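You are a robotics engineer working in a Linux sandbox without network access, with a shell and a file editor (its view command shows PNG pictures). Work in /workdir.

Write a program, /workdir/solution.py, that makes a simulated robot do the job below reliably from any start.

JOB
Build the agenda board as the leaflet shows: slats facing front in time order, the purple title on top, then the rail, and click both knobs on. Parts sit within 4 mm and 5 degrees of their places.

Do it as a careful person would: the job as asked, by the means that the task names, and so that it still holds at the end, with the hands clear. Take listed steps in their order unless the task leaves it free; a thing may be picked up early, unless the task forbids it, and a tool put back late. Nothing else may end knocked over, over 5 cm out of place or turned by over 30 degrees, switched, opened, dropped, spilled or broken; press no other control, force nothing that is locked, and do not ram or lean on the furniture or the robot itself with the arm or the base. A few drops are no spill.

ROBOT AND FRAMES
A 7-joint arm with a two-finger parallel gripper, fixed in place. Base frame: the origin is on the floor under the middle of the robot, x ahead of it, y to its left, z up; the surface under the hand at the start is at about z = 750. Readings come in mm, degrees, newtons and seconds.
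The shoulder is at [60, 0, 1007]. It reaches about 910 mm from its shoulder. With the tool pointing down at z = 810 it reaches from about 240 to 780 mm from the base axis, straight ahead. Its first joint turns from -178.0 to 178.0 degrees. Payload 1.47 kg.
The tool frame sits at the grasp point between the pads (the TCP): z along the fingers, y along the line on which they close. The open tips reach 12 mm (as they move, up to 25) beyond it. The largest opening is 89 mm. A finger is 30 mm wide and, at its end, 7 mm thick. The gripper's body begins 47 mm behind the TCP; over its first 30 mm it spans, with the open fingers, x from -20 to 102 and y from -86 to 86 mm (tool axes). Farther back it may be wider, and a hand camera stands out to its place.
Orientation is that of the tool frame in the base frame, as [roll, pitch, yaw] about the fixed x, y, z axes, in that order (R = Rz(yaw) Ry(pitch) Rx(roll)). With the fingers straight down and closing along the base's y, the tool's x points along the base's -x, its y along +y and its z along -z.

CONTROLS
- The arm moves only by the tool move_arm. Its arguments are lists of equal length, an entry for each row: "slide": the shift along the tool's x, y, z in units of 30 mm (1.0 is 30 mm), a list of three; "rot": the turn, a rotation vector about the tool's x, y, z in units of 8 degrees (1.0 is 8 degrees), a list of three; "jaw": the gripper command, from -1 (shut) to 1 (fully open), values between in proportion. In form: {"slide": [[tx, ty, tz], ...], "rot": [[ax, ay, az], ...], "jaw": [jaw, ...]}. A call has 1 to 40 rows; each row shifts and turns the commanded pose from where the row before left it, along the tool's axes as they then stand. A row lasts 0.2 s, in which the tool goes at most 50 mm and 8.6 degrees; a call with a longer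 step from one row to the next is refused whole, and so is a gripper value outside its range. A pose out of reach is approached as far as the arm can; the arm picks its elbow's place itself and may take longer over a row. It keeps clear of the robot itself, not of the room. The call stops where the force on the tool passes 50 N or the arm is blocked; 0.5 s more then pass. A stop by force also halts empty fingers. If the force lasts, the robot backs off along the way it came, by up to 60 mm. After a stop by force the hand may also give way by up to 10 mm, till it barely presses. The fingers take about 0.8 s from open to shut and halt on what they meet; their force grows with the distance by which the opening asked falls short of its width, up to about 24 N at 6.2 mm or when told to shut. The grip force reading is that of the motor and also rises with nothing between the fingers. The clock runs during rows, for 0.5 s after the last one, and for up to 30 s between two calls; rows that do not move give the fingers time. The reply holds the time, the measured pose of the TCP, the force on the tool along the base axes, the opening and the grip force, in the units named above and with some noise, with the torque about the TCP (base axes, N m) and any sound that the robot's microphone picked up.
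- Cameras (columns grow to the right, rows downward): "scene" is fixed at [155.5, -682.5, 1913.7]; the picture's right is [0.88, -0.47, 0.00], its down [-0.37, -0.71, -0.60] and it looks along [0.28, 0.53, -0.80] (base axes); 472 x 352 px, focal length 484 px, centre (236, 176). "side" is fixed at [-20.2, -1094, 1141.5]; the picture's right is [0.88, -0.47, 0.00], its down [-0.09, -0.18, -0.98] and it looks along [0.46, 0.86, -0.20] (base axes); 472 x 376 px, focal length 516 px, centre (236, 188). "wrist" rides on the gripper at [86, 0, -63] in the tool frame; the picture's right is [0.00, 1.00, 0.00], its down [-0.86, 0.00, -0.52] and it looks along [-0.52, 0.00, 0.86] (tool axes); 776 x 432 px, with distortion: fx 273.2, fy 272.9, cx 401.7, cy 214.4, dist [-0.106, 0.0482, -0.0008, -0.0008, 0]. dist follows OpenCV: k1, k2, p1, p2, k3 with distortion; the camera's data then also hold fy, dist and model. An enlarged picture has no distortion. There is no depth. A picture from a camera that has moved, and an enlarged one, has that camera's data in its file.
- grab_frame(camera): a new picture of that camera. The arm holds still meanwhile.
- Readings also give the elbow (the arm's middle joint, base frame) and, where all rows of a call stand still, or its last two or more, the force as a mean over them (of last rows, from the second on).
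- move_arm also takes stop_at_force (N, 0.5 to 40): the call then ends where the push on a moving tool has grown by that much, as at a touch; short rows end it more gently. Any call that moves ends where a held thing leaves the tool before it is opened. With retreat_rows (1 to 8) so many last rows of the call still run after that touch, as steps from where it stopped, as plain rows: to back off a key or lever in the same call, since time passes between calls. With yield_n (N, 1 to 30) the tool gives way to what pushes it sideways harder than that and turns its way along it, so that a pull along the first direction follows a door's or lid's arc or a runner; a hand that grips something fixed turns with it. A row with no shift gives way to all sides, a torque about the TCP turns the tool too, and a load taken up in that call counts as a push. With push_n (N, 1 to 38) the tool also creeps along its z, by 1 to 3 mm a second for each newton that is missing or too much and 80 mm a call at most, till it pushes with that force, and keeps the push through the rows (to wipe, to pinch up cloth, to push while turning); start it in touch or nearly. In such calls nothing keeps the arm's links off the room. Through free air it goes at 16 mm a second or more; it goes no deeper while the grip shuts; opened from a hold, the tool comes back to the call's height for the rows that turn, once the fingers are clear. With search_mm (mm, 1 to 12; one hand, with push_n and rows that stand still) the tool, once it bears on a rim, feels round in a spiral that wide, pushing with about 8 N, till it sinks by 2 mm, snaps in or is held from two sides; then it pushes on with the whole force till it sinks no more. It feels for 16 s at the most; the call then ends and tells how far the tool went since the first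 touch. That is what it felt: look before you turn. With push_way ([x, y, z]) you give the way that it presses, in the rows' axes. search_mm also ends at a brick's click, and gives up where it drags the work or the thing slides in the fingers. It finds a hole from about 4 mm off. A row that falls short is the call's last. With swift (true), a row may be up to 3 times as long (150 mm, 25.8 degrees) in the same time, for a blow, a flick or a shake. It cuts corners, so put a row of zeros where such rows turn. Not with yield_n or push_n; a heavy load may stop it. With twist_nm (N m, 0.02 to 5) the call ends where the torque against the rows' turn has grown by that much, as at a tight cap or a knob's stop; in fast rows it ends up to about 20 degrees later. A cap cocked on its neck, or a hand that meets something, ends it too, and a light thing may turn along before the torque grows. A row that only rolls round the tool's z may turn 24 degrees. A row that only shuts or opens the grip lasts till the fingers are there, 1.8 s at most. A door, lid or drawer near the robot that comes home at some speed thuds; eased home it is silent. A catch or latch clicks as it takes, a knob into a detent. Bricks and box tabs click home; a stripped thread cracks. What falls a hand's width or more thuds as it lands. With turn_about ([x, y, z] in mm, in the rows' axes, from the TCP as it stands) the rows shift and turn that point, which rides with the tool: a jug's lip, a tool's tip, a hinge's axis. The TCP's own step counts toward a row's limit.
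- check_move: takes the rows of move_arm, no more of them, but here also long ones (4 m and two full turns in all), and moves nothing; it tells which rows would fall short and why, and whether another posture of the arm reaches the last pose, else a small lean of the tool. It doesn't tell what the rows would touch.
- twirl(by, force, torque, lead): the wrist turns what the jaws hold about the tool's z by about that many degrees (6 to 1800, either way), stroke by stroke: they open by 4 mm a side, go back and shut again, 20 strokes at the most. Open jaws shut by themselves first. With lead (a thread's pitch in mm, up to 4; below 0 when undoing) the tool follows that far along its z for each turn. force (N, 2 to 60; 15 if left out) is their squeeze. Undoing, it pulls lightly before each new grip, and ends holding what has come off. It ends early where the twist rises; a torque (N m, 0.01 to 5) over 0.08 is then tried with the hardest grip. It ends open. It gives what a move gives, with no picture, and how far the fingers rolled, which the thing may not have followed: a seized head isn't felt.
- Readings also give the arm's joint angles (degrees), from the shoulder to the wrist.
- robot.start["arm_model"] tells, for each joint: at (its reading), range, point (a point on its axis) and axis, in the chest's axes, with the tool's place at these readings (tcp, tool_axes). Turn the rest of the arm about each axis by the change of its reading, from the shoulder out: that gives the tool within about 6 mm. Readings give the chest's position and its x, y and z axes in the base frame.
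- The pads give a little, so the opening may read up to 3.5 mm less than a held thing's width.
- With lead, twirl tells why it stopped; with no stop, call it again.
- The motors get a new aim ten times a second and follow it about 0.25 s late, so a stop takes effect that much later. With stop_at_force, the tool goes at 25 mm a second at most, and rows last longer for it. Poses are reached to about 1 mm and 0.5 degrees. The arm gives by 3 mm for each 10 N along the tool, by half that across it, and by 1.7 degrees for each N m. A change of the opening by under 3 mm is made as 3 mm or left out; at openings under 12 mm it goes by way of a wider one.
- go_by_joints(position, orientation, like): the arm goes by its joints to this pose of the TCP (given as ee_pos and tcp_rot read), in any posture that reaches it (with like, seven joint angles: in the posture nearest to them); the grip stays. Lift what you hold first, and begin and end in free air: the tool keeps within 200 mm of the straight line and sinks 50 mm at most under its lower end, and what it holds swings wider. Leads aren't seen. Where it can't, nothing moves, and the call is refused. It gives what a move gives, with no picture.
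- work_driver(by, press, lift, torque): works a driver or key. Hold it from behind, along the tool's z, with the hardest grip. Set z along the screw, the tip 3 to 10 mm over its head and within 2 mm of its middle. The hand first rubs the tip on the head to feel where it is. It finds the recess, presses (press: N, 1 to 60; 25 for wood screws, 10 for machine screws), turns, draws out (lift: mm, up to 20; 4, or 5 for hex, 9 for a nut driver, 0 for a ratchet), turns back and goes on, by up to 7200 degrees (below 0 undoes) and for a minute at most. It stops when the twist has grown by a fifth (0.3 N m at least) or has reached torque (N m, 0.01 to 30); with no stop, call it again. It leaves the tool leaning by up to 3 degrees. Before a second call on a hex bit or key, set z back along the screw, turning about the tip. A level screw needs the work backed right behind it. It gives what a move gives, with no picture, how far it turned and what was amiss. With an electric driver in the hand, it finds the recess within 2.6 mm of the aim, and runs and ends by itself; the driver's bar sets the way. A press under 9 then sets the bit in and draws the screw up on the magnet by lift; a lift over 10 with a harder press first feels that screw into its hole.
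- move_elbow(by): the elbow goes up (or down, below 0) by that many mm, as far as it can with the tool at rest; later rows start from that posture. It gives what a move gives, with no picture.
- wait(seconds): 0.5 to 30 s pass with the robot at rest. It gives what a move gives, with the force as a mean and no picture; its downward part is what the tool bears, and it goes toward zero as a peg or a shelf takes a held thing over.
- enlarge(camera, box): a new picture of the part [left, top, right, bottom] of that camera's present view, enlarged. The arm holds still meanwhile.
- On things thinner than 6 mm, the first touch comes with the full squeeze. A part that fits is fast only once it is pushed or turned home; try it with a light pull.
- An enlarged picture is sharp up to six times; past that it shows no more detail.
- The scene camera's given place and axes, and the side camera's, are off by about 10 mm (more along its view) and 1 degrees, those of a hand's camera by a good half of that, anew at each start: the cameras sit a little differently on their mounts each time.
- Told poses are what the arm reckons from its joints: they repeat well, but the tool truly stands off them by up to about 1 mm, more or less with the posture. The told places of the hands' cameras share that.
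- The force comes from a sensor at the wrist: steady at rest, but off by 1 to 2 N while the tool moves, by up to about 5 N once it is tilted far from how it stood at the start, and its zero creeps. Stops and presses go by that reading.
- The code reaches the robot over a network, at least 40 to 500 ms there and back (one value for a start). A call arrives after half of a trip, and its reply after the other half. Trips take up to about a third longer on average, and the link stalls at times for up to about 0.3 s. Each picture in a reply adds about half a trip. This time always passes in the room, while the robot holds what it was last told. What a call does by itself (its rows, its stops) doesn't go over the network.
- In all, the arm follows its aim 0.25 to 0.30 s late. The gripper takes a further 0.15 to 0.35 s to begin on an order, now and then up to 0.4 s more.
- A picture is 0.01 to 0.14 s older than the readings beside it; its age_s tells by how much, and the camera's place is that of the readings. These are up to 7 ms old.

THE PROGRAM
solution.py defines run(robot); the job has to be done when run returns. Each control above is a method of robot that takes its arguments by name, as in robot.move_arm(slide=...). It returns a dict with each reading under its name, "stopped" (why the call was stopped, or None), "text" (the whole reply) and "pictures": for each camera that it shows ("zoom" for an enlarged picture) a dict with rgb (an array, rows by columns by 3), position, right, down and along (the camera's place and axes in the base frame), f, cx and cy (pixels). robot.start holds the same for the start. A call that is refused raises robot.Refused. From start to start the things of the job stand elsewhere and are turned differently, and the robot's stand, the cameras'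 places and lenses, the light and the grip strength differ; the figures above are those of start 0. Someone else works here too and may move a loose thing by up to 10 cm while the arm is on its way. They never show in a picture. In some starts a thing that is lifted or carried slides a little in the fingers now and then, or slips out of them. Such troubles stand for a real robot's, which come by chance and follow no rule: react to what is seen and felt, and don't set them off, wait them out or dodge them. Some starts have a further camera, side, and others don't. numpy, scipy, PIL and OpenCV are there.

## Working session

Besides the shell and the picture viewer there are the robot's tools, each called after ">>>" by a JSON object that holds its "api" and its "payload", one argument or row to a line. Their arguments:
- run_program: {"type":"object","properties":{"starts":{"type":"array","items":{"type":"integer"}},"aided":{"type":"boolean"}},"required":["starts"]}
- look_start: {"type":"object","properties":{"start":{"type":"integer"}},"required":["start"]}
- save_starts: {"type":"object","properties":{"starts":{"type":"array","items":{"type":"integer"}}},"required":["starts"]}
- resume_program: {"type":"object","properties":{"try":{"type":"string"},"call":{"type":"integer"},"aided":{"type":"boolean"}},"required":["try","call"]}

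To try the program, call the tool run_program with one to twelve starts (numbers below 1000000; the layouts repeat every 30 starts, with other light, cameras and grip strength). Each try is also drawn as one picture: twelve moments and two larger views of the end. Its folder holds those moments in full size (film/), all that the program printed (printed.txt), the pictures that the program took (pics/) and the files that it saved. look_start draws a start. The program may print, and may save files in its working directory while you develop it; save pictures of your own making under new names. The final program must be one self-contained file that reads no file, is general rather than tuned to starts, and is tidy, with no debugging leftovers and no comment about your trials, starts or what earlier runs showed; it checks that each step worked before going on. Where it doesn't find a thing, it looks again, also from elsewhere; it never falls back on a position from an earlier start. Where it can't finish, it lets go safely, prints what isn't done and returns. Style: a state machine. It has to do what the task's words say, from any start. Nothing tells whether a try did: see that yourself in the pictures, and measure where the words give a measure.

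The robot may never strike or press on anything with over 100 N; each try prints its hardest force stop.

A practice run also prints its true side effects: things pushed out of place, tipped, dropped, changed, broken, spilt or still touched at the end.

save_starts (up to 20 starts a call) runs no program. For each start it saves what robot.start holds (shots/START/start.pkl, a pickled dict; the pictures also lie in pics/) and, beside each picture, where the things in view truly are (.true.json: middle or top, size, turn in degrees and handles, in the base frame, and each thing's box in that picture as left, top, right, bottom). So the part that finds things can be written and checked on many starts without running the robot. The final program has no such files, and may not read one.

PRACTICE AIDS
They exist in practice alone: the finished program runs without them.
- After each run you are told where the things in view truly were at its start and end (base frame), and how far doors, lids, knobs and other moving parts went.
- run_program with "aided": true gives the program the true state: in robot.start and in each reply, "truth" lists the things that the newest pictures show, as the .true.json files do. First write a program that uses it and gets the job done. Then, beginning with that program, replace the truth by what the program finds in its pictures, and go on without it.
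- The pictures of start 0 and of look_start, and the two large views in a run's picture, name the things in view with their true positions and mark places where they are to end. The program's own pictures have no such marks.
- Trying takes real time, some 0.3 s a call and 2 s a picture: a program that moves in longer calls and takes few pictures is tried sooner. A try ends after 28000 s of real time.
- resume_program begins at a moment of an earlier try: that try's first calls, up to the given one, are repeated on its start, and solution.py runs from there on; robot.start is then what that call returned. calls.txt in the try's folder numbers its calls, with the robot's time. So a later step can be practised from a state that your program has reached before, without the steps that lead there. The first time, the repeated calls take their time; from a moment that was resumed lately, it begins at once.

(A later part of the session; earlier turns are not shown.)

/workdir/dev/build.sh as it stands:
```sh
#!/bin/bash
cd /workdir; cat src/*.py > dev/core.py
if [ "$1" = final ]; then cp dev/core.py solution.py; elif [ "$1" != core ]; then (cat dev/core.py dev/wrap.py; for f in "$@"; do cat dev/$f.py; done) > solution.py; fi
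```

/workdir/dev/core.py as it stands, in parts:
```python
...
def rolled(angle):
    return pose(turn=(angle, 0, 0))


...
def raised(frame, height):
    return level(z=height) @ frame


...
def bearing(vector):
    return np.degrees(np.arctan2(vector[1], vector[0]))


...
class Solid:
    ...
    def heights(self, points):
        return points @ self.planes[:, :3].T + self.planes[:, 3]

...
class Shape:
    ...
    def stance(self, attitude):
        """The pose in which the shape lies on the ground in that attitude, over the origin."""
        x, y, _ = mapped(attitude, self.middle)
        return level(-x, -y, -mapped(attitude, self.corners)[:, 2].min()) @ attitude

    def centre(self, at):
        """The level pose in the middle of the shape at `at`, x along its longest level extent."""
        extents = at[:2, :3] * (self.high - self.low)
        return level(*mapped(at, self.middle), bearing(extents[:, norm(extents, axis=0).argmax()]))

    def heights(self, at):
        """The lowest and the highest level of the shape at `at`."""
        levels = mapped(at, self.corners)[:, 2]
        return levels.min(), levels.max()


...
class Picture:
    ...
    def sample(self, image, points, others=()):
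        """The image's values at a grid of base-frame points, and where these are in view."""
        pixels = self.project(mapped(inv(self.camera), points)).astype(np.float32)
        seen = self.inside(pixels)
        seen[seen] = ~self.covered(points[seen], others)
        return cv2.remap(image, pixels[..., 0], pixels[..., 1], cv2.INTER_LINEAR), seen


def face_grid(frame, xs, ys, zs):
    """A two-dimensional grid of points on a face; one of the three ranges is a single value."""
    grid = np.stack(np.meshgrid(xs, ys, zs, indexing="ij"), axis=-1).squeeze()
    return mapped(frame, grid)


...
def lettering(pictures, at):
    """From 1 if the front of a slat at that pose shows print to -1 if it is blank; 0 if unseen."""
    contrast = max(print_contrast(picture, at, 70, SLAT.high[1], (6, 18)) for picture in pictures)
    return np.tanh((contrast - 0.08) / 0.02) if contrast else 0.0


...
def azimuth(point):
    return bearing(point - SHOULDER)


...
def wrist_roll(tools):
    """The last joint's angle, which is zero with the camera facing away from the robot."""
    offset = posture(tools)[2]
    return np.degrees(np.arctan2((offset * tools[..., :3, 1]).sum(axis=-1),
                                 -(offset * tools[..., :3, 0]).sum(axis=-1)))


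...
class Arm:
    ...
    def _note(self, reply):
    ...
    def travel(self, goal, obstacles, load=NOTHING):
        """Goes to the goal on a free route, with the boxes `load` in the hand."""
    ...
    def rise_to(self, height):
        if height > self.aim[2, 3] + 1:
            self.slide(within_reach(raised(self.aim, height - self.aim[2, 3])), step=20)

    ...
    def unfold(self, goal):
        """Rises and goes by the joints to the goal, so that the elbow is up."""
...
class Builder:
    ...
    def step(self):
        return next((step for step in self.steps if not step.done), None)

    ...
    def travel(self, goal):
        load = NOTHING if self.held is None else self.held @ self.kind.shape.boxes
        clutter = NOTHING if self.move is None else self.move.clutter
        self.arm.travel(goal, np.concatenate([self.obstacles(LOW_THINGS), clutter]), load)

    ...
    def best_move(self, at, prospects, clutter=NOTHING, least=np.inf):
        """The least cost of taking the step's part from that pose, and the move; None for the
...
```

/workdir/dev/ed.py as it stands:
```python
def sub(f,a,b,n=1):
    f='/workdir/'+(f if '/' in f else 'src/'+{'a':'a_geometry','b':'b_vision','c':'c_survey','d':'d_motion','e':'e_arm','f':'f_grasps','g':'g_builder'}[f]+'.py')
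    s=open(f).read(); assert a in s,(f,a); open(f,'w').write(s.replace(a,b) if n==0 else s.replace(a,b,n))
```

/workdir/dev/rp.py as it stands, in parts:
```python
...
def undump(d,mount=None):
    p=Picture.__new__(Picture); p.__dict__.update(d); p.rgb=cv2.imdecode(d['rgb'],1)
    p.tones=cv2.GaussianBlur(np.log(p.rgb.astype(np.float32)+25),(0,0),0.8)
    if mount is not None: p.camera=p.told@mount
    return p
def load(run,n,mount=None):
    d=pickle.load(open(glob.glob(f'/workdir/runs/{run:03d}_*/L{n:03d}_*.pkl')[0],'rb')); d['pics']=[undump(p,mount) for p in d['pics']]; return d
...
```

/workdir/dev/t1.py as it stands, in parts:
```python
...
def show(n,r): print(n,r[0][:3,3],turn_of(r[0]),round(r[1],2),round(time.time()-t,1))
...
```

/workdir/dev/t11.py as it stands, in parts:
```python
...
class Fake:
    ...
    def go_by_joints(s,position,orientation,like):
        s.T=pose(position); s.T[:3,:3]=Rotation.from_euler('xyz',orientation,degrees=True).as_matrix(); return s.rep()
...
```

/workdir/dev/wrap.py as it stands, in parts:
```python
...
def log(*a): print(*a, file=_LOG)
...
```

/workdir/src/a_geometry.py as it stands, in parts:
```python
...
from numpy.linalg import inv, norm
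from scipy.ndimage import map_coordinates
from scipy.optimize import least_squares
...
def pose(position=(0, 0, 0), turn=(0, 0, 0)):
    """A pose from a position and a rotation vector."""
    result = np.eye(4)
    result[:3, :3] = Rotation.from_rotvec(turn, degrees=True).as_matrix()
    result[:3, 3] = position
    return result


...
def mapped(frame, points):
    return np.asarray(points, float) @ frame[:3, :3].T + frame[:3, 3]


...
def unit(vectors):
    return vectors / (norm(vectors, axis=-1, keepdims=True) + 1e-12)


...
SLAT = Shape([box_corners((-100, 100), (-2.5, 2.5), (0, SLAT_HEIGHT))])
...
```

```bash
cd /workdir/dev; python - <<'E'
from ed import sub
sub('e','''        """Rises and goes by the joints to the goal, so that the elbow is up."""
        self.rise_to(goal[2, 3])
        self._note(self.robot.go_by_joints(
            position=goal[:3, 3].tolist(),
            orientation=Rotation.from_matrix(goal[:3, :3]).as_euler("xyz", degrees=True).tolist(),
            like=[azimuth(goal[:3, 3]), -20, 0, 110, 0, 60, float(wrist_roll(goal))]))
        self.aim = goal
''','''        """Rises and, if it can, goes by the joints to the goal, so that the elbow is up."""
        self.rise_to(goal[2, 3])
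        like = self.joints.copy()
        like[::2] = azimuth(goal[:3, 3]), 0, 0, wrist_roll(goal)
        orientation = Rotation.from_matrix(goal[:3, :3]).as_euler("xyz", degrees=True)
        with contextlib.suppress(self.robot.Refused):
            self._note(self.robot.go_by_joints(position=goal[:3, 3].tolist(),
                                               orientation=orientation.tolist(), like=like.tolist()))
            self.aim = goal
''')
sub('e','''        self.twisted = abs(reply["joint angles"][2]) > 60
''','''        self.joints = np.array(reply["joint angles"], float)
''')
sub('e','''    @property
    def elbow_drift(self):''','''    @property
    def twisted(self):
        return abs(self.joints[2]) > 60

    @property
    def elbow_drift(self):''')
sub('g','''            if self.surveys or pictures:
                self.travel(view)
            else:
                self.arm.unfold(view)
''','''            if not (self.surveys or pictures):
                self.arm.unfold(view)
            self.travel(view)
''')
E
cd ../runs; grep -v '#' 025_start13/log.txt | awk '/DROPPED 4/,0' | grep -E '^==|^!!|truth top|spot metal|RAIL sup 0\.[4-9]' | cut -c1-190 | head -40; grep -h 'go_b' 02[15]*/log.txt | grep -o 'j\[.*' | head -0; python - <<'E'
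import pickle,glob
print([ [round(x) for x in pickle.load(open(f,'rb'))['joint angles']] for f in sorted(glob.glob('/workdir/shots/*/start.pkl'))[:12]])
E
```

```text
== RECOVER rail call 412 real 1013
== SURVEY rail call 414 real 1014
  spot metal (518,120,129) (453,196,132) (588,49,136) (705,58,141) (946,132,178) 2.4s
  spot metal (514,120,129) (449,196,132) (925,130,178) (823,437,88) (919,548,0) 3.2s
== FIND rail call 421 real 1029
  L261_RAIL sup 0.56 d [-1.16 -0.04  0.03] r [ 0. -0.  0.] at [520.04 121.89 752.32] r[ 32.33   6.51 -51.7 ] 0.2s
  L264_RAIL sup 0.44 d [ 2.   -2.26  1.54] r [-5.65  2.91  0.33] at [522.09 125.31 764.12] r[ -6.72  -0.01 130.21] 1.1s
  L265_RAIL sup 0.45 d [ 0.22 -0.02 -0.02] r [-0. -0. -0.] at [521.96 125.49 764.09] r[ -6.72  -0.01 130.21] 0.1s
  L266_RAIL sup 0.42 d [-0.1   0.01 -0.03] r [-0. -0. -0.] at [522.15 125.23 764.09] r[ -6.72  -0.01 130.21] 0.2s
  L267_RAIL sup 0.41 d [  6.91   1.3  -10.2 ] r [27.24  4.54 -1.1 ] at [511.22 122.79 754.26] r[ 27.26   4.63 129.38] 1.5s
  L268_RAIL sup 0.43 d [ 3.01 -3.83 -2.46] r [-13.18   1.05   3.49] at [513.04 127.98 751.48] r[ 14.05   5.95 131.66] 1.5s
  L270_RAIL sup 0.62 d [-0.8   0.    0.05] r [-0.  0. -0.] at [513.57 127.38 751.52] r[ 14.05   5.95 131.66] 0.2s
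  L281_RAIL sup 0.40 d [ 0.24 -0.21  0.02] r [-0. -0. -0.] at [583.54  51.44 761.14] r[ -1.12  -3.23 133.89] 0.1s
  L284_RAIL sup 0.44 d [-2.09 -0.35  2.11] r [-2.48  1.59  0.65] at [573.27  54.82 760.45] r[ -7.12  10.45 133.58] 2.2s
  L285_RAIL sup 0.42 d [-0.02 -0.07  0.02] r [ 0.  0. -0.] at [573.34  54.85 760.46] r[ -7.12  10.45 133.58] 0.1s
  L286_RAIL sup 0.44 d [-0.34  0.31 -0.11] r [ 0.  0. -0.] at [573.28  54.36 760.34] r[ -7.12  10.45 133.58] 0.2s
  L291_RAIL sup 0.43 d [-1.64  6.4   0.51] r [10.35  0.28  0.76] at [509.17 114.27 764.57] r[ 10.35   0.21 130.16] 1.5s
  L292_RAIL sup 0.43 d [ 0.07 -0.02 -0.05] r [ 0.5  -0.02 -0.  ] at [509.11 114.31 764.53] r[ 10.85   0.19 130.16] 1.1s
  L294_RAIL sup 0.48 d [-0.06  0.    0.  ] r [ 0. -0. -0.] at [509.15 114.26 764.54] r[ 10.85   0.19 130.16] 0.2s
  L309_RAIL sup 0.42 d [0.08 0.   0.01] r [-0. -0. -0.] at [575.64  58.9  776.25] r[ -4.89   3.04 129.78] 0.1s
!! TROUBLE FIND the rail was not found
== RECOVER rail call 453 real 1117
== SURVEY rail call 453 real 1117
  spot metal (515,122,132) (449,197,134) (389,277,127) (295,233,120) (581,47,129) 4.9s
  spot metal (514,120,129) (451,200,127) (205,322,178) (317,242,97) (302,348,28) 3.4s
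== FIND rail call 462 real 1137
  L318_RAIL sup 0.40 d [ 0.31 -1.59 -5.95] r [ 8.24 -0.29  0.86] at [518.02 123.27 746.52] r[ 33.87   4.75 -51.01] 3.1s
  L319_RAIL sup 0.50 d [-0.    0.    0.03] r [-0.  0. -0.] at [518.02 123.27 746.54] r[ 33.87   4.75 -51.01] 0.2s
  L324_RAIL sup 0.43 d [0.04 0.   0.06] r [ 0. -0.  0.] at [512.32 118.41 760.12] r[  2.86   2.51 127.99] 0.2s
  L328_RAIL sup 0.44 d [ 0.09  0.02 -0.03] r [ 0.  0. -0.] at [509.56 114.21 765.45] r[  6.81   0.18 130.16] 0.1s
  L352_RAIL sup 0.43 d [-0.05  0.05 -0.09] r [0. 0. 0.] at [512.72 116.44 754.03] r[ -4.8    2.19 129.82] 0.1s
!! TROUBLE FIND the rail was not found
== RECOVER rail call 493 real 1226
== SURVEY rail call 493 real 1226
  spot metal (514,124,129) (449,202,127) (416,100,65) (393,286,125) (582,51,134) 1.8s
  spot metal (512,122,129) (449,202,127) (593,-580,90) (913,137,0) (387,280,129) 1.9s
== FIND rail call 498 real 1237
  L378_RAIL sup 0.45 d [-0.01  0.03 -0.13] r [ 0.  0. -0.] at [516.52 122.09 750.5 ] r[ 40.16   8.27 -48.45] 0.1s
  L381_RAIL sup 0.44 d [ 0.24 -0.03 -0.02] r [ 0. -0. -0.] at [522.32 125.53 766.23] r[ -5.18   0.08 130.28] 0.1s
  L384_RAIL sup 0.44 d [ 3.08  3.61 -3.72] r [4.26 0.86 2.45] at [512.9  121.62 744.53] r[-24.73  -6.07 131.59] 1.0s
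[[42, -12, -3, 110, -1, 82, -141], [50, -26, 0, 134, 0, 72, -129], [-43, -14, 16, 119, 4, 75, 151], [-45, -14, 17, 124, 4, 69, 150], [75, -52, -51, 128, -37, 91, -142], [88, -40, -63, 120, -35, 82, -143], [-43, -14, 14, 115, 3, 79, 149], [96, -61, -67, 108, -55, 100, -148], [-42, -16, 24, 122, 7, 73, 159], [39, 2, 2, 100, 0, 78, -139], [-40, -16, 7, 116, 2, 80, 146], [33, 1, 3, 104, 0, 75, -144]]
```

```bash
cd /workdir/runs; awk '/DROPPED 4/,0' 025_start7/log.txt | grep -E '^== (PICK|DRAG|GAUGE|SET)|^!!|truth top|grasp|RAIL sup 0\.[5-9]|move.* [34] |move1 .* w[12]' | cut -c1-175 | head -90
```

```text
  L456_RAIL sup 0.56 d [ 0.02 -0.    0.04] r [-0. -0. -0.] at [573.    89.28 766.23] r[ 3.9   9.01 -2.62] 0.1s
  L459_RAIL sup 0.51 d [0.03 0.03 0.03] r [ 0.  0. -0.] at [566.95  81.76 762.09] r[   0.16    0.83 -179.5 ] 0.3s
  L479_RAIL sup 0.51 d [ 0.2  -0.04 -0.04] r [ 0.  0. -0.] at [666.5   91.63 766.8 ] r[ -7.88   0.51 176.53] 0.1s
!! TROUBLE FIND the rail was not found
  L510_RAIL sup 0.52 d [ 0.01 -0.01 -0.01] r [0. 0. 0.] at [567.29 100.18 743.17] r[ 3.59 -0.97 -3.95] 0.1s
  L523_RAIL sup 0.51 d [ 1.59  4.5  -4.76] r [-0.94 -3.95  3.65] at [567.55  75.52 759.25] r[ -1.07  -3.92 176.96] 1.1s
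  L524_RAIL sup 0.53 d [-0.06 -0.09 -0.32] r [-0.98 -0.15 -0.04] at [567.61  75.67 758.93] r[ -2.05  -4.07 177.  ] 0.9s
  L525_RAIL sup 0.64 d [ 0.18 -0.   -0.03] r [ 0. -0.  0.] at [567.43  75.68 758.9 ] r[ -2.05  -4.07 177.  ] 0.1s
  L527_RAIL sup 0.52 d [1.6  5.98 2.03] r [7.19 0.37 2.88] at [567.62  73.46 766.06] r[  7.2    0.19 176.17] 0.9s
  L528_RAIL sup 0.51 d [-0.22  0.01  0.04] r [-0.41 -0.06  0.01] at [567.84  73.46 766.1 ] r[  6.79   0.14 176.18] 0.6s
  L529_RAIL sup 0.50 d [0.03 0.   0.02] r [ 0. -0. -0.] at [567.81  73.46 766.12] r[  6.79   0.14 176.18] 0.1s
  L530_RAIL sup 0.52 d [-0.02  0.   -0.  ] r [ 0. -0. -0.] at [567.85  73.46 766.1 ] r[  6.79   0.14 176.18] 0.1s
  grasp [26.    0.   31.62] r[180. -20.   0.] lean 0.0 direct True
== PICK rail call 603 real 1543
!! TROUBLE PICK the rail is no longer there
  L538_RAIL sup 0.56 d [ -1.16  -6.25 -16.02] r [-11.91   0.02  -0.77] at [569.42  82.51 733.82] r[-11.91  -0.06 176.23] 1.4s
  L539_RAIL sup 0.61 d [ 2.53 -0.03  1.13] r [-6.42  0.37  0.1 ] at [566.96  83.14 735.06] r[-18.33   0.32 176.32] 1.0s
  L540_RAIL sup 0.60 d [ 0.02  0.59 -0.01] r [ 0.  0. -0.] at [566.9   82.55 735.05] r[-18.33   0.32 176.32] 0.1s
  L541_RAIL sup 0.55 d [-0.05 -0.09  0.09] r [ 0.  0. -0.] at [567.02  83.23 735.15] r[-18.33   0.32 176.32] 0.1s
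== DRAG rail call 615 real 1565
!! TROUBLE DRAG the rail or its place is out of reach
!! TROUBLE FIND the rail was not found
  L583_RAIL sup 0.50 d [-2.55 -4.1   2.9 ] r [-5.25 -1.39 -2.16] at [564.53  79.69 739.54] r[ 3.63  2.01 -2.17] 1.4s
  L584_RAIL sup 0.51 d [-0.17 -0.13  0.05] r [-0. -0.  0.] at [564.35  79.57 739.59] r[ 3.63  2.01 -2.17] 0.2s
  L585_RAIL sup 0.52 d [ 0.22  0.   -0.03] r [-0. -0.  0.] at [564.75  79.68 739.5 ] r[ 3.63  2.01 -2.17] 0.1s
  L590_RAIL sup 0.56 d [ -1.85   5.88 -13.26] r [-10.17  -6.81   1.26] at [567.58  77.9  750.83] r[-10.29  -6.66 177.45] 1.1s
  L591_RAIL sup 0.59 d [ 0.29  0.06 -0.16] r [-1.47  0.12 -0.18] at [567.31  77.95 750.69] r[-11.78  -6.54 177.44] 1.1s
  L592_RAIL sup 0.64 d [-0.13  0.01 -0.  ] r [0. 0. 0.] at [567.44  77.94 750.69] r[-11.78  -6.54 177.44] 0.1s
  L593_RAIL sup 0.56 d [ 0.37 -0.23  0.05] r [0. 0. 0.] at [566.95  78.2  750.74] r[-11.78  -6.54 177.44] 0.1s
  grasp [12.    0.   32.15] r[180. -30.   0.] lean 0.0 direct True
== PICK rail call 653 real 1663
  L594_RAIL sup 0.50 d [0.04 0.63 0.  ] r [ 0.   -0.    0.11] at [567.38  78.59 750.69] r[11.78  6.54 -2.45] 0.2s
   #657 1621.2 move8 4 [582.8, 72.3, 782.9] [-167.4, -23.0, -8.7] F[0.2, 1.3, 1.3] w35.3 j[-2, 22, 15, 134, 42, -1, -26] e[216, 7, 1261]  stopped in row 8: the force on the to
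   #658 1622.7 move6 3 [582.6, 72.2, 782.9] [-167.4, -23.0, -8.7] F[0.1, 1.3, 1.2] w35.3 j[-2, 22, 15, 134, 42, -1, -26] e[215, 7, 1261]  stopped in row 3: the force on the to
     truth top rail (567.0, 78.0, 762.0) -4.0 101
!! TROUBLE PICK the fingers missed the rail
     truth top rail (566.0, 80.0, 761.0) -4.0 90
  L597_RAIL sup 0.52 d [1.57 3.07 4.26] r [ 0.34  1.76 -0.22] at [565.72  74.93 754.93] r[-11.44  -4.79 177.19] 0.8s
  L598_RAIL sup 0.62 d [-0.92  0.95  3.26] r [-5.5   4.81 -1.28] at [566.96  74.29 758.27] r[-16.99  -0.02 176.14] 0.8s
  L599_RAIL sup 0.66 d [ 0.08 -0.01 -0.05] r [-0. -0.  0.] at [566.89  74.31 758.22] r[-16.99  -0.02 176.14] 0.1s
  L600_RAIL sup 0.59 d [ 0.17 -0.    0.  ] r [-0. -0.  0.] at [566.79  74.31 758.27] r[-16.99  -0.02 176.14] 0.1s
  L601_RAIL sup 0.56 d [ 0.3  -0.4   4.61] r [-11.61  -3.73  -0.86] at [567.22  78.35 739.02] r[-11.6   -3.79 176.96] 1.0s
  L602_RAIL sup 0.54 d [ 0.    0.01 -0.16] r [-0.67 -0.02 -0.04] at [567.22  78.39 738.87] r[-12.27  -3.81 176.97] 1.1s
  L603_RAIL sup 0.65 d [ 0.1  -0.01 -0.01] r [ 0. -0.  0.] at [567.12  78.4  738.86] r[-12.27  -3.81 176.97] 0.1s
  grasp [12.    0.   32.15] r[180. -30.   0.] lean 0.0 direct True
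== PICK rail call 670 real 1687
   #675 1654.7 move8 4 [578.9, 65.7, 788.5] [-160.8, -28.7, -13.3] F[-0.4, 1.5, 0.7] w35.6 j[12, 21, 1, 127, 107, 6, -85] e[210, 32, 1262]  
   #676 1656.7 move4 3 [579.2, 65.8, 784.7] [-160.8, -28.7, -13.3] F[0.4, 1.1, 1.1] w35.6 j[12, 22, 0, 127, 109, 6, -87] e[213, 33, 1260]  stopped in row 4: the force on the t
     truth top rail (566.0, 74.0, 762.0) -4.0 107
!! TROUBLE PICK the fingers missed the rail
     truth top rail (566.0, 77.0, 761.0) -4.0 90
  L608_RAIL sup 0.55 d [ 1.16  2.25 -1.84] r [ 1.12 -2.25  0.74] at [565.48  72.06 756.41] r[-15.88  -2.28 176.86] 1.4s
  L609_RAIL sup 0.59 d [1.11 0.4  1.65] r [-0.95  2.23 -0.52] at [564.51  71.78 758.07] r[-16.84  -0.05 176.36] 1.1s
  L610_RAIL sup 0.69 d [ 0.4  -0.   -0.04] r [ 0. -0. -0.] at [564.11  71.8  758.04] r[-16.84  -0.05 176.36] 0.2s
  L611_RAIL sup 0.54 d [-0.1   0.01  0.  ] r [ 0. -0. -0.] at [564.6   71.76 758.08] r[-16.84  -0.05 176.36] 0.2s
  L612_RAIL sup 0.52 d [  4.29  -0.19 -10.99] r [-4.75  0.7   0.05] at [562.69  73.94 744.04] r[ -4.75   0.71 176.16] 1.8s
  L613_RAIL sup 0.53 d [-0.25  0.55  1.53] r [ 5.74 -0.09 -0.01] at [562.87  72.98 745.56] r[  0.98   0.61 176.22] 1.1s
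  L614_RAIL sup 0.56 d [ 0.02 -0.02 -0.01] r [-0. -0.  0.] at [562.85  72.99 745.55] r[  0.98   0.61 176.22] 0.2s
  grasp [12.    0.   32.15] r[180. -30.   0.] lean 0.0 direct True
== PICK rail call 688 real 1719
  L616_RAIL sup 0.53 d [-0.21  0.59 -0.  ] r [-0.   -0.   -0.08] at [564.34  72.38 758.07] r[16.83  0.05 -3.72] 0.2s
   #692 1691.4 move10 4 [576.9, 62.6, 788.6] [-160.8, -28.8, -12.8] F[0.0, 1.3, 0.7] w36.0 j[12, 20, 0, 128, 108, 6, -86] e[209, 31, 1263]  
   #693 1693.2 move4 3 [576.5, 62.6, 784.4] [-160.8, -28.8, -12.8] F[0.0, 0.9, 2.9] w36.0 j[12, 21, 0, 128, 109, 7, -88] e[211, 32, 1261]  
     truth top rail (565.0, 70.0, 762.0) -4.0 106
!! TROUBLE PICK the fingers missed the rail
     truth top rail (566.0, 73.0, 761.0) -4.0 90
  L619_RAIL sup 0.55 d [-2.67  4.44 -0.03] r [-1.24  0.06  0.14] at [566.89  67.26 758.07] r[-18.07   0.01 176.5 ] 1.0s
  L620_RAIL sup 0.60 d [1.27 0.04 0.31] r [0.62 0.14 0.01] at [565.63  67.26 758.36] r[-17.45   0.15 176.51] 1.0s
  L621_RAIL sup 0.65 d [0.16 0.01 0.03] r [ 0.  0. -0.] at [565.48  67.26 758.39] r[-17.45   0.15 176.51] 0.1s
  L623_RAIL sup 0.53 d [ -5.68   0.42 -14.25] r [-13.69  -3.34   0.49] at [569.91  70.8  740.64] r[-13.72  -3.25 177.24] 1.2s
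  L624_RAIL sup 0.54 d [ 0.29  0.01 -0.54] r [-2.58  0.11 -0.16] at [569.63  70.97 740.15] r[-16.3   -3.14 177.22] 1.4s
  L625_RAIL sup 0.66 d [-0.13  0.02  0.04] r [ 0. -0.  0.] at [569.75  70.95 740.19] r[-16.3   -3.14 177.22] 0.1s
  grasp [12.    0.   32.15] r[180. -30.   0.] lean 0.0 direct True
== PICK rail call 704 real 1746
  L627_RAIL sup 0.52 d [ 0.76  0.73 -0.05] r [-0.    0.01 -0.06] at [566.44  67.94 758.31] r[17.45 -0.14 -3.55] 0.2s
   #708 1723.3 move10 4 [579.7, 58.5, 808.3] [-160.0, -28.9, -13.2] F[0.4, 1.5, 1.9] w36.0 j[11, 17, 0, 130, 99, 7, -78] e[195, 27, 1271]  stopped in row 8: the force on the t
!! TROUBLE PICK the hand did not get to the rail
  L630_RAIL sup 0.61 d [ 0.89 -0.    1.77] r [ 1.75 -0.16 -0.01] at [564.73  67.2  760.09] r[-15.71  -0.01 176.5 ] 1.3s
  L631_RAIL sup 0.62 d [0.05 0.02 0.18] r [ 0.43  0.01 -0.  ] at [564.68  67.15 760.26] r[-15.28   0.   176.49] 0.9s
  L632_RAIL sup 0.70 d [ 0.25 -0.    0.01] r [-0. -0.  0.] at [564.43  67.17 760.27] r[-15.28   0.   176.49] 0.2s
  L633_RAIL sup 0.53 d [-0.13  0.01 -0.04] r [-0. -0.  0.] at [564.82  67.13 760.23] r[-15.28   0.   176.49] 0.2s
  L634_RAIL sup 0.54 d [  0.16  -5.91 -19.72] r [-12.15  -0.04  -0.02] at [565.8   72.81 735.12] r[-12.15  -0.05 176.5 ] 1.7s
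  L635_RAIL sup 0.55 d [-0.09  0.03 -0.12] r [-0.87 -0.01  0.  ] at [565.89  72.83 735.01] r[-13.02  -0.06 176.5 ] 1.3s
  L636_RAIL sup 0.64 d [ 0.16 -0.01 -0.01] r [0. 0. 0.] at [565.73  72.85 735.  ] r[-13.02  -0.06 176.5 ] 0.2s
  grasp [12.    0.   32.15] r[180. -30.   0.] lean 0.0 direct True
== PICK rail call 717 real 1771
  L638_RAIL sup 0.51 d [ 0.3  -0.03  0.02] r [-0.   -0.    0.04] at [564.98  67.11 760.28] r[15.27 -0.01 -3.47] 0.2s
   #721 1750.3 move9 4 [577.4, 59.4, 805.3] [-162.4, -29.2, -12.0] F[0.7, 1.4, 0.5] w35.6 j[9, 18, 4, 129, 100, 4, -79] e[198, 25, 1270]  stopped in row 8: the force on the to
!! TROUBLE PICK the hand did not get to the rail
  L641_RAIL sup 0.51 d [-0.49 -0.22  0.19] r [ 0.63  0.14 -0.03] at [565.19  67.3  760.44] r[-14.65   0.14 176.46] 1.0s
```

```bash
cd /workdir/dev; grep -n "RAIL" ../src/a_geometry.py; sed -n '/^class Shape/,/^def /p' ../src/a_geometry.py | head -70; ./build.sh core; cat > t35.py <<'E'
from rp import *
import re
rows=[]
for run in ('021_start101','021_start105','021_start109'):
    col=[]
    lines=open(f'../runs/{run}/log.txt').read().split('\n'); st=None; done=set()
    for l in lines:
        if l.startswith('=='): st=l.split()[1:3]
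        m=re.match(r'  L(\d+)_SLAT',l)
        if m and st[0]=='CHECK' and st[1] not in done:
            done.add(st[1]); d=pickle.load(open(glob.glob(f'../runs/{run}/L{m[1]}_*.pkl')[0],'rb')); p=undump(d['pics'][0])
            g=face_grid(d['at'],np.arange(-100,100,0.4),[-2.5],np.arange(24,0,-0.4)); im,seen=p.sample(p.rgb,g)
            col.append(im.transpose(1,0,2)[:,:,::-1])
    rows.append(np.vstack(col[::-1]))
cv2.imwrite('../tmp/a.png',np.hstack(rows))
E
python t35.py
```

```text
248:SLAT_HEIGHT, RAIL_HEIGHT, KNOB_HEIGHT = 24.0, 8.0, 26.0
273:RAIL = Shape([box_corners((-124, 124), (-11, 11), (0, RAIL_HEIGHT))],
274:             hole_rim(HOLE_X, 5.2, RAIL_HEIGHT) + hole_rim(-HOLE_X, 5.2, RAIL_HEIGHT))
class Shape:
    """Convex bodies joined to one part, with sample points along the edges that may show."""

    def __init__(self, bodies, lines=(), spacing=4.0, creases=True):
        self.solids = [Solid(corners) for corners in bodies]
        self.corners = np.vstack(bodies)
        self.low, self.high = self.corners.min(axis=0), self.corners.max(axis=0)
        self.middle = (self.low + self.high) / 2
        self.boxes = np.array([box(*zip(body.min(axis=0), body.max(axis=0))) for body in bodies])
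        self.creases = creases
        groups = [self._sample(lines, spacing)] if lines else []
        for solid in self.solids:
            samples = self._sample(solid.edges, spacing)
            for other in self.solids:
                if other is not solid:
                    samples = samples[other.heights(samples[:, 0]).max(axis=1) > 0.05]
            groups.append(samples)
        self.points, self.tangents, self.left, self.right = np.vstack(groups).transpose(1, 0, 2)

    @staticmethod
    def _sample(edges, spacing):
        samples = []
        for start, end, left, right in edges:
            length = norm(end - start)
            count = max(1, int(length / spacing), min(8, int(length / 0.8)) if length > 4 else 0)
            for share in (np.arange(count) + 1) / (count + 1):
                samples.append([start + share * (end - start), (end - start) / length, left, right])
        return np.array(samples)

    def showing(self, eye):
        """Which samples lie on the outline or on a clearly seen crease."""
        rays = eye - self.points
        rays /= norm(rays, axis=1, keepdims=True)
        left, right = (rays * self.left).sum(axis=1), (rays * self.right).sum(axis=1)
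        shown = (left > 0) != (right > 0)
        if self.creases:
            sharp = (self.left * self.right).sum(axis=1) < 0.5
            shown |= sharp & (np.minimum(left, right) > 0.15)
        for solid in self.solids:
            shown[shown] &= ~solid.hides(eye, self.points[shown])
        return shown

    def stance(self, attitude):
        """The pose in which the shape lies on the ground in that attitude, over the origin."""
        x, y, _ = mapped(attitude, self.middle)
        return level(-x, -y, -mapped(attitude, self.corners)[:, 2].min()) @ attitude

    def centre(self, at):
        """The level pose in the middle of the shape at `at`, x along its longest level extent."""
        extents = at[:2, :3] * (self.high - self.low)
        return level(*mapped(at, self.middle), bearing(extents[:, norm(extents, axis=0).argmax()]))

    def heights(self, at):
        """The lowest and the highest level of the shape at `at`."""
        levels = mapped(at, self.corners)[:, 2]
        return levels.min(), levels.max()


# ------------------------------------------------------------------------------- the kit
# Each part has its origin in the middle of its underside, x along it and its front at -y.

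PLINTH_HEIGHT = 36.0
SOCKET_X, SOCKET_FLOOR = 106.0, 7.5
POST_HEIGHT, PIN_HEIGHT, PIN_X = 198.0, 18.0, -4.0
POST_TOP = SOCKET_FLOOR + POST_HEIGHT
HOLE_X = SOCKET_X - PIN_X
POST_SEATS = [level(SOCKET_X, 0, SOCKET_FLOOR, 180), level(-SOCKET_X, 0, SOCKET_FLOOR, 0)]
SLAT_HEIGHT, RAIL_HEIGHT, KNOB_HEIGHT = 24.0, 8.0, 26.0
BLOCK_SOCKET_X, HOLDER_FLOOR, SLOT_DEPTH, REST_HEIGHT = 30.0, 6.0, 9.0, 14.0
```

View /workdir/tmp/a.png

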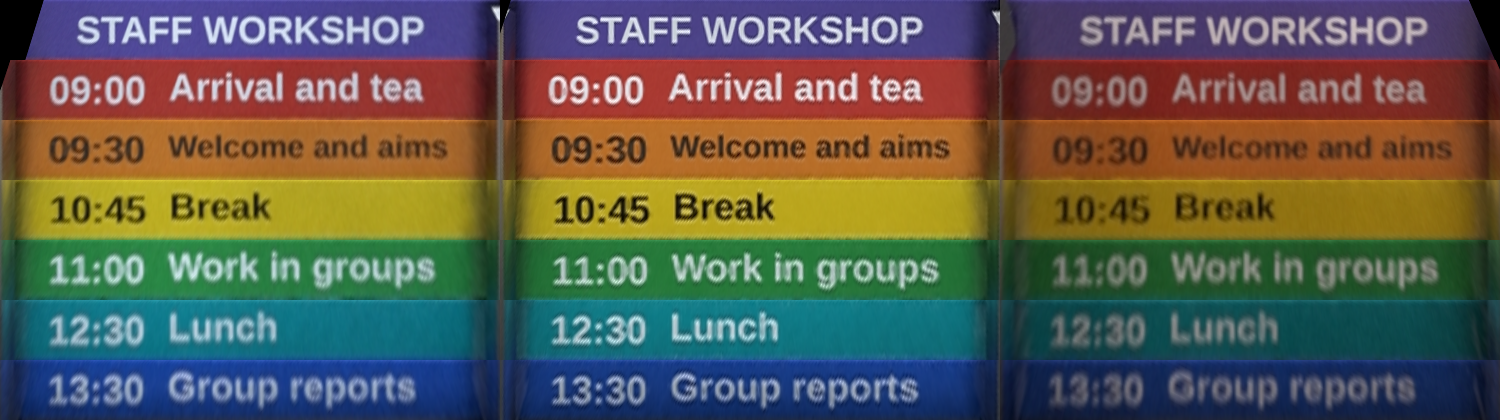

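```bash
cd /workdir/dev; head -30 ../src/a_geometry.py; grep -n "def unit" -A3 ../src/a_geometry.py; python - <<'E'
from ed import sub
sub('b','''def print_contrast(picture, frame, half_length, half_depth, heights):
    """How strongly the front face of the thing at `frame` is lettered; 0 if it doesn't show."""
    if unit(mapped(inv(frame), picture.camera[:3, 3]) + (0, half_depth, 0))[1] > -0.12:
        return 0.0
    grid = face_grid(frame, np.arange(-half_length, half_length, 0.4), [-half_depth],
                     np.arange(*heights, 0.4))
    tones, seen = picture.sample(picture.tones, grid)
    ripple = norm(tones - cv2.blur(tones, (1, 25)), axis=-1)
    return np.percentile(ripple[seen], 90) if seen.any() else 0.0
''','''def print_marks(picture, frame, half_length, half_depth, heights):
    """How much each spot on the front face of the thing at `frame` stands out, and which show."""
    facing = unit(mapped(inv(frame), picture.camera[:3, 3]) + (0, half_depth, 0))[1] < -0.12
    grid = face_grid(frame, np.arange(-half_length, half_length, 0.4), [-half_depth],
                     np.arange(*heights, 0.4))
    tones, seen = picture.sample(picture.tones, grid)
    return norm(tones - cv2.blur(tones, (1, 25)), axis=-1), seen & facing


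def print_contrast(picture, *face):
    """How strongly a front face is lettered; 0 if it doesn't show."""
    marks, seen = print_marks(picture, *face)
    return np.percentile(marks[seen], 90) if seen.any() else 0.0


def print_pattern(picture, at):
    """How the print is spread along the front of a slat at that pose, as a unit vector."""
    marks, seen = print_marks(picture, at, 85, SLAT.high[1], (10, 18))
    pattern = gaussian_filter1d((marks * seen).mean(axis=1), 4)
    return unit(pattern - pattern.mean())
''')
E
sed -i 's/from scipy.ndimage import /from scipy.ndimage import gaussian_filter1d, /' ../src/a_geometry.py; ./build.sh core; cat > t36.py <<'E'
from rp import *
import re
for d in sorted(glob.glob('../runs/025_*')+glob.glob('../runs/021_start1[01][013]')):
    lines=open(d+'/log.txt').read().split('\n'); st=None; ref={}; last=None; out=[]
    def get(n): 
        r=pickle.load(open(glob.glob(f'{d}/L{n}_*.pkl')[0],'rb')); return r,[undump(p) for p in r['pics']]
    best=None
    for l in lines:
        if l.startswith('=='):
            if st and st[0]=='FIND' and best and l.split()[1]=='PLAN':
                r,pics=get(best[1])
                if len(pics)==1 and st[1] not in ref and not two: r,pics=get(lastn); ref[st[1]]=print_pattern(pics[0],r['at'])
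                elif two and st[1] in ref:
                    r,pics=get(two[1]); at=r['at']
                    ways=[at@pose(SLAT.middle,t)@pose(-SLAT.middle) for t in (np.zeros(3),*180*np.eye(3))]
                    c=sorted([max(print_pattern(p,w)@ref[st[1]] for p in pics) for w in ways if lettering(pics,w)>0])[::-1]
                    if c: out.append(f'{st[1][:3]} t{np.degrees(np.arccos(abs(at[2,2]))):.0f} '+'/'.join(f'{x:.2f}' for x in c))
            st=l.split()[1:3]; best=two=None; one=0
        m=re.match(r'  L(\d+)_SLAT sup ([\d.]+)',l)
        if m and st[0]=='FIND':
            lastn=m[1]
            if not best or float(m[2])>best[0]: best=(float(m[2]),m[1])
            if (not two or float(m[2])>two[0]) and len(pickle.load(open(glob.glob(f'{d}/L{m[1]}_*.pkl')[0],'rb'))['pics'])==2: two=(float(m[2]),m[1])
    print(d[-9:],'; '.join(out))
E
python t36.py
```

```text
"""Builds the agenda board: two posts, seven slats, the top rail and two knobs.

Everything is found with the wrist camera: roughly by colour and outline in a plan view of
the table, then exactly by fitting the part's edges in an enlarged picture. A state machine
takes each part through FIND, PICK, CARRY, INSERT and CHECK, and goes back to FIND when a
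step did not work. Lengths are mm, angles degrees, poses 4x4 matrices in the base frame.
"""
import contextlib
import enum
import functools
import itertools
from dataclasses import dataclass, replace

import cv2
import numpy as np
from numpy.linalg import inv, norm
from scipy.ndimage import map_coordinates
from scipy.optimize import least_squares
from scipy.spatial import ConvexHull
from scipy.spatial.transform import Rotation

TABLE = 750.0
UP = np.array([0.0, 0.0, 1.0])
UPRIGHT = np.eye(4)
NOTHING = np.zeros((0, 4, 4))


# ------------------------------------------------------------------------------ geometry

def pose(position=(0, 0, 0), turn=(0, 0, 0)):
91:def unit(vectors):
92-    return vectors / (norm(vectors, axis=-1, keepdims=True) + 1e-12)
93-
94-
_start101 ora t19 0.07; ora t0 0.98/0.00; ora t0 0.97/0.00
_start110 pur t1 0.93/0.56
_start111 
_start113 yel t3 0.99/0.00; pur t0 0.99/0.73
25_start1 tea t87 0.94/-0.66; tea t90 0.94/-0.66; tea t90 0.92/-0.70; yel t90 0.96/-0.55; yel t90 0.97/-0.67; red t88 0.93/0.30; red t90 0.74/-0.34
5_start11 yel t90 0.97/-0.72; yel t90 0.92/-0.66; red t1 0.92/0.12
5_start13 tea t0 0.74/0.00; tea t2 0.51/0.00
25_start4 
25_start7 tea t78 0.89/-0.51; tea t90 0.95/-0.48; tea t89 0.97/-0.45; tea t89 0.97/-0.41; tea t90 0.94/-0.63; red t88 0.90/-0.08; red t90 0.88/0.01; red t88 0.80/0.07; red t90 0.86/-0.16
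25_start9 tea t90 0.97/-0.61; tea t90 0.97/-0.61; tea t90 0.97/-0.60; tea t90 0.97/-0.60; tea t90 0.97/-0.60; tea t89 0.97/-0.61; tea t90 0.97/-0.60; tea t90 0.97/-0.60; tea t89 0.98/-0.61; tea t88 0.98/-0.60; yel t89 0.94/-0.66; yel t89 0.93/-0.63; red t88 0.91/-0.16
```

```bash
cd /workdir/dev; python - <<'E'
from ed import sub
sub('g','''        self.astray = set()                            # parts that may lie anywhere, in any way
''','''        self.astray = set()                            # parts that may lie anywhere, in any way
        self.prints = {}                               # each slat's print as seen upright
''')
sub('g','''            if lettering([picture], at) > 0:
                return at
''','''            if lettering([picture], at) > 0:
                self.prints[self.step.name] = print_pattern(picture, at)
                return at
''')
sub('g','''        before = self.left_at.get(self.step.name, np.zeros((4, 4)))[:3, 0]
        ways = [at @ pose(SLAT.middle, turn) @ pose(-SLAT.middle) for turn in (np.zeros(3), *180 * np.eye(3))]
        return max(ways, key=lambda way: 4 * lettering(pictures, way) + way[:3, 0] @ before + 0.3 * way[2, 2])
''','''        before = self.left_at.get(self.step.name, np.zeros((4, 4)))[:3, 0]
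        known = self.prints.get(self.step.name, 0.0)

        def agreement(way):
            likeness = max(0.5, *[(print_pattern(picture, way) * known).sum() for picture in pictures])
            return 4 * lettering(pictures, way) + 10 * likeness + way[:3, 0] @ before + 0.3 * way[2, 2]

        turns = (np.zeros(3), *180 * np.eye(3))
        return max((at @ pose(SLAT.middle, turn) @ pose(-SLAT.middle) for turn in turns), key=agreement)
''')
sub('g','''                if support > least:
                    best, least = at, support
        return self.right''','''                if support > least and shape.heights(at)[0] > TABLE - 4:
                    best, least = at, support
        return self.right''')
sub('f','''    stances=[(UPRIGHT, (30, 20, 15, 10, 7, 7))],''','''    stances=[(RAIL.stance(rolled(angle)), (30, 20, 15, 10, 7, 7)) for angle in (0, 90)],''')
sub('g','''        """The tool pose that touches the part's top, and the shift after which it is best grasped."""
''','''        """The tool pose that touches the part's top, and the shift after which it is best grasped.
        A rail that stands on its edge is drawn crosswise, so that it falls flat."""
''')
sub('g','''        options = [(np.inf, None, None)]
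        for distance, angle in itertools.product((60, 120), range(0, 360, 30)):
''','''        options, angles, after = [(np.inf, None, None)], range(0, 360, 30), at
        if self.kind is RAILS and at[2, 2] < 0.7:
            angles = bearing(at[:3, 0]) + np.array([60, 90, 120, 240, 270, 300])
            after = raised(centre, shape.heights(at)[0] - centre[2, 3])
        for distance, angle in itertools.product((60, 120), angles):
''')
sub('g','self.best_move(way[-1] @ at, prospects, clutter)[0]','self.best_move(way[-1] @ after, prospects, clutter)[0]')
E
cd ../runs; for r in 11 9 7; do grep -v '^   #\|print\|route\|contrast' 025_start$r/log.txt | grep -B14 -A3 -m1 'is no longer there' | grep -E '^==|^!!|truth (yel|red)|grasp|sup 0\.[6-9]|sup 1' | cut -c1-170; echo; done; cd ../dev; python sm.py 025_start11 'DROPPED 2' 4 any; python sm.py 025_start9 'DROPPED 2' 7 any
```

```text
  L133_SLAT sup 0.85 d [-0. -0. -0.] r [-0. -0.  0.] at [581.02  13.58 957.37] r[ 89.89   0.06 179.12] 2.1s
  L134_SLAT sup 0.81 d [ 0.12 -0.11 -0.14] r [ 0. -0. -0.] at [580.9   13.69 957.23] r[ 89.89   0.06 179.12] 0.4s
  L135_SLAT sup 0.85 d [ 0.06  0.11 -0.15] r [ 0. -0. -0.] at [580.95  13.47 957.22] r[ 89.89   0.06 179.12] 0.5s
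  L136_SLAT sup 0.65 d [ 15.81   6.77 -19.99] r [20.16 -0.01  0.11] at [563.99  13.03 956.63] r[155.16  -0.03 179.13] 1.8s
  L137_SLAT sup 0.63 d [ 0.02  0.01 -0.02] r [ 0.09  0.   -0.  ] at [563.96  13.04 956.62] r[155.25  -0.03 179.12] 1.0s
  L139_SLAT sup 0.68 d [ 0.  0. -0.] r [ 0.  0. -0.] at [563.96  13.04 956.62] r[155.25  -0.03 179.12] 0.5s
== PLAN yellow call 233 real 542
  grasp [-8.    0.   31.62] r[180. -20. 180.] lean 0 direct True
== PICK yellow call 234 real 555
     truth yellow slat (620.0, -52.0, 752.0) -179.0 90
!! TROUBLE PICK the yellow is no longer there
== RECOVER yellow call 237 real 561
== FIND yellow call 238 real 562

  L289_SLAT sup 0.96 d [-0.08  0.13 -0.18] r [ 0.  0. -0.] at [428.8   23.15 957.47] r[  90.76    0.01 -160.55] 0.0s
== PLAN yellow call 261 real 764
  grasp [-8.    0.   31.62] r[180. -20. 180.] lean 0 direct True
== PICK yellow call 262 real 773
     truth yellow slat (469.0, -133.0, 752.0) -175.0 90
!! TROUBLE PICK the yellow is no longer there
== RECOVER yellow call 266 real 780
== FIND yellow call 267 real 781

== PLAN red call 387 real 998
  grasp [ 8.    0.   31.62] r[180. -20.   0.] lean 0 direct True
== PICK red call 388 real 1005
     truth yellow slat (617.0, 169.0, 870.0) -7.0 0
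     truth red slat (621.0, 258.0, 752.0) -11.0 90
!! TROUBLE PICK the red is no longer there
== RECOVER red call 391 real 1011
== FIND red call 392 real 1013

 DROPPED 2 surv find L106=0.81@569,174,752 t90 pick gaug set_ gaug
 find L120=0.90@581,37,957 t90 pick !the yellow is no longer there!
 find L180=0.63@606,48,941 t7 !the yellow was not found! surv
 find L249=1.00@620,-39,752 t89 drag find L273=0.93@731,-63,752 t91 pick gaug set_ gaug
 DROPPED 2 surv find L266=0.81@493,-70,752 t89 pick gaug set_ gaug
 find L276=1.00@421,46,957 t89 pick !the yellow is no longer there!
 find L311=0.48@458,9,948 t141 !the yellow was not found! surv
 find L397=0.86@467,-121,752 t88 pick gaug set_ gaug find L412=1.00@428,23,957 t91 pick gaug carr inse rele chec
 find L435=0.98@458,357,756 t0 pick gaug carr inse rele chec find L441=0.98@625,391,755 t0 pick gaug DROPPED 3
 surv find L453=1.00@454,67,767 t137 pick gaug set_ gaug find L491=0.91@425,23,958 t92 pick !the red is no longer there!
 find L513=0.49@372,75,754 t12 !the red was not found! surv find L585=0.95@485,-165,753 t95 pick
```

```bash
cd /workdir/runs; grep -E -A9 '^== PICK yellow call 234' 025_start11/log.txt | cut -c1-200;  grep -E '#23[0-4] ' 025_start11/log.txt | cut -c1-200; grep -E -A7 '^== PICK red call 388' 025_start7/log.txt | cut -c1-200; grep -E -A7 '^== PICK yellow call 252' 025_start1/log.txt | cut -c1-200; grep -n "def gaps" -A32 ../src/a_geometry.py
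```

```text
== PICK yellow call 234 real 555
   #235 466.8 move1  [507.7, 123.8, 1061.0] [180.0, -7.1, 15.4] F[-0.2, 0.4, -0.6] w18.0 j[-2, -9, 16, 113, 3, 69, -2] e[64, 15, 1304]  
  route [array([573., -35., 957.])] 0.1s
   #236 470.8 move16  [574.1, -36.2, 957.7] [-90.0, -0.3, -21.0] F[-1.9, 2.5, -0.1] w18.0 j[-29, 28, -5, 114, 82, 99, -53] e[220, -94, 1240]  
     truth teal slat (581.0, 23.0, 822.0) 179.0 0
     truth yellow slat (620.0, -52.0, 752.0) -179.0 90
     truth post block (632.0, -149.0, 768.0) -70.0 0
   #237 enlarge [339, 24, 468, 307] (436, 776, 3) f405.2
  L140_SLAT sup 0.45 d [-2.44  0.99 -0.31] r [-0.01 -0.03 -0.82] at [583.98  36.54 957.11] r[-90.11   0.03 178.29] 0.2s
!! TROUBLE PICK the yellow is no longer there
   #230 449.1 move4  [508.0, -82.9, 1055.2] [-179.8, -11.5, -10.5] F[-0.2, 0.7, 0.1] w88.8 j[-15, -14, 4, 120, 1, 62, -1] e[43, 9, 1304]  
   #231 enlarge [0, 0, 347, 336] (436, 776, 3) f335.5
   #232 451.1 move6  [507.3, 124.0, 1061.1] [180.0, -7.2, 15.5] F[-0.5, -0.2, -0.6] w88.8 j[-2, -9, 16, 113, 3, 69, -2] e[63, 15, 1304]  
   #233 enlarge [440, 0, 776, 324] (436, 776, 3) f346.7
   #234 grab_frame  (432, 776, 3) f273.2
== PICK red call 388 real 1005
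   #389 952.5 move1  [552.4, 45.2, 1040.3] [179.8, -26.0, 5.2] F[0.3, 1.2, 0.4] w18.2 j[-29, -18, 32, 130, 15, 40, -11] e[33, 47, 1300]  
  route [array([615., 230., 957.])] 0.0s
   #390 956.2 move13  [616.1, 230.6, 957.3] [90.2, -0.1, 13.4] F[-0.9, 1.1, 2.2] w18.2 j[35, 68, 28, 50, -97, 130, 32] e[284, 185, 1072] thud 
     truth blue slat (615.0, 170.0, 798.0) -7.0 0
     truth teal slat (617.0, 170.0, 822.0) -7.0 0
     truth green slat (616.0, 170.0, 846.0) -7.0 0
     truth yellow slat (617.0, 169.0, 870.0) -7.0 0
== PICK yellow call 252 real 643
   #253 530.5 move1  [463.4, 256.6, 1073.5] [-179.9, 0.0, 32.5] F[-0.2, 0.6, 0.1] w18.0 j[18, 0, 14, 100, 0, 81, 0] e[103, 28, 1300]  
  route [array([517., 124., 955.])] 0.1s
   #254 535.2 move19  [517.7, 124.1, 954.3] [-89.7, 0.4, -24.4] F[1.1, 2.6, 1.3] w18.0 j[-4, 11, -11, 142, 99, 88, -62] e[164, -18, 1285]  
   #255 enlarge [319, 26, 449, 291] (436, 776, 3) f432.1
  L164_SLAT sup 0.97 d [ 0.85 -1.92  0.69] r [-0.08 -0.01  1.  ] at [529.37 198.8  955.74] r[-90.43  -0.08 176.54] 0.1s
  contrast 1.0
   #256 538.1 move10 4 [536.4, 166.8, 954.8] [-89.6, 0.4, -23.6] F[0.9, 2.7, 1.3] w18.0 j[-1, 12, -7, 139, 105, 84, -61] e[174, -8, 1282]  
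114:def gaps(moving, fixed, ample=25.0):
115-    """For each row of moving boxes, its least gap to the fixed ones; `ample` at the most."""
116-    extents = (np.abs(moving[..., None, :3, :3]).sum(axis=-1) + np.abs(fixed[:, :3, :3]).sum(axis=-1))
117-    near = (np.abs(moving[..., None, :3, 3] - fixed[:, :3, 3]) < extents + ample).all(axis=-1)
118-    rows, columns, partners = np.nonzero(near)
119-    first, second = moving[rows, columns, :3], fixed[partners, :3]
120-    edges = np.concatenate([first[..., :3], second[..., :3]], axis=-1)
121-    sides = unit(edges.transpose(0, 2, 1))
122-    crossed = np.cross(sides[:, :3, None], sides[:, None, 3:]).reshape(-1, 9, 3)
123-    axes = unit(np.concatenate([sides, crossed + 1e-6 * sides[:, :1]], axis=1))
124-    apart = np.abs(axes @ (first - second)[..., 3:])[..., 0] - np.abs(axes @ edges).sum(axis=-1)
125-    least = np.full(len(moving), ample)
126-    np.minimum.at(least, rows, apart.max(axis=1, initial=-np.inf))
127-    return least
128-
129-
130-def headroom(boxes, fixed, least):
131-    """The smallest rise, from `least` on, that takes the boxes clear of the fixed ones."""
132-    rises = least + np.arange(0.0, 200.0, 10.0)
133-    return rises[(gaps(np.array([raised(boxes, rise) for rise in rises]), fixed) > 5).argmax()]
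134-
135-
136-def behind(boxes, eye, points):
137-    """Which points are in or behind one of the boxes, as seen from the eye."""
138-    hidden = np.zeros(len(points), bool)
139-    for back in map(inv, boxes):
140-        start, rays = mapped(back, eye)[:, None], back[:3, :3] @ (points - eye).T + 1e-12
141-        low, high = (-1 - start) / rays, (1 - start) / rays
142-        enters = np.maximum(np.minimum(low, high).max(axis=0), 0)
143-        hidden |= enters < np.minimum(np.maximum(low, high).min(axis=0), 1)
144-    return hidden
145-
146-
```

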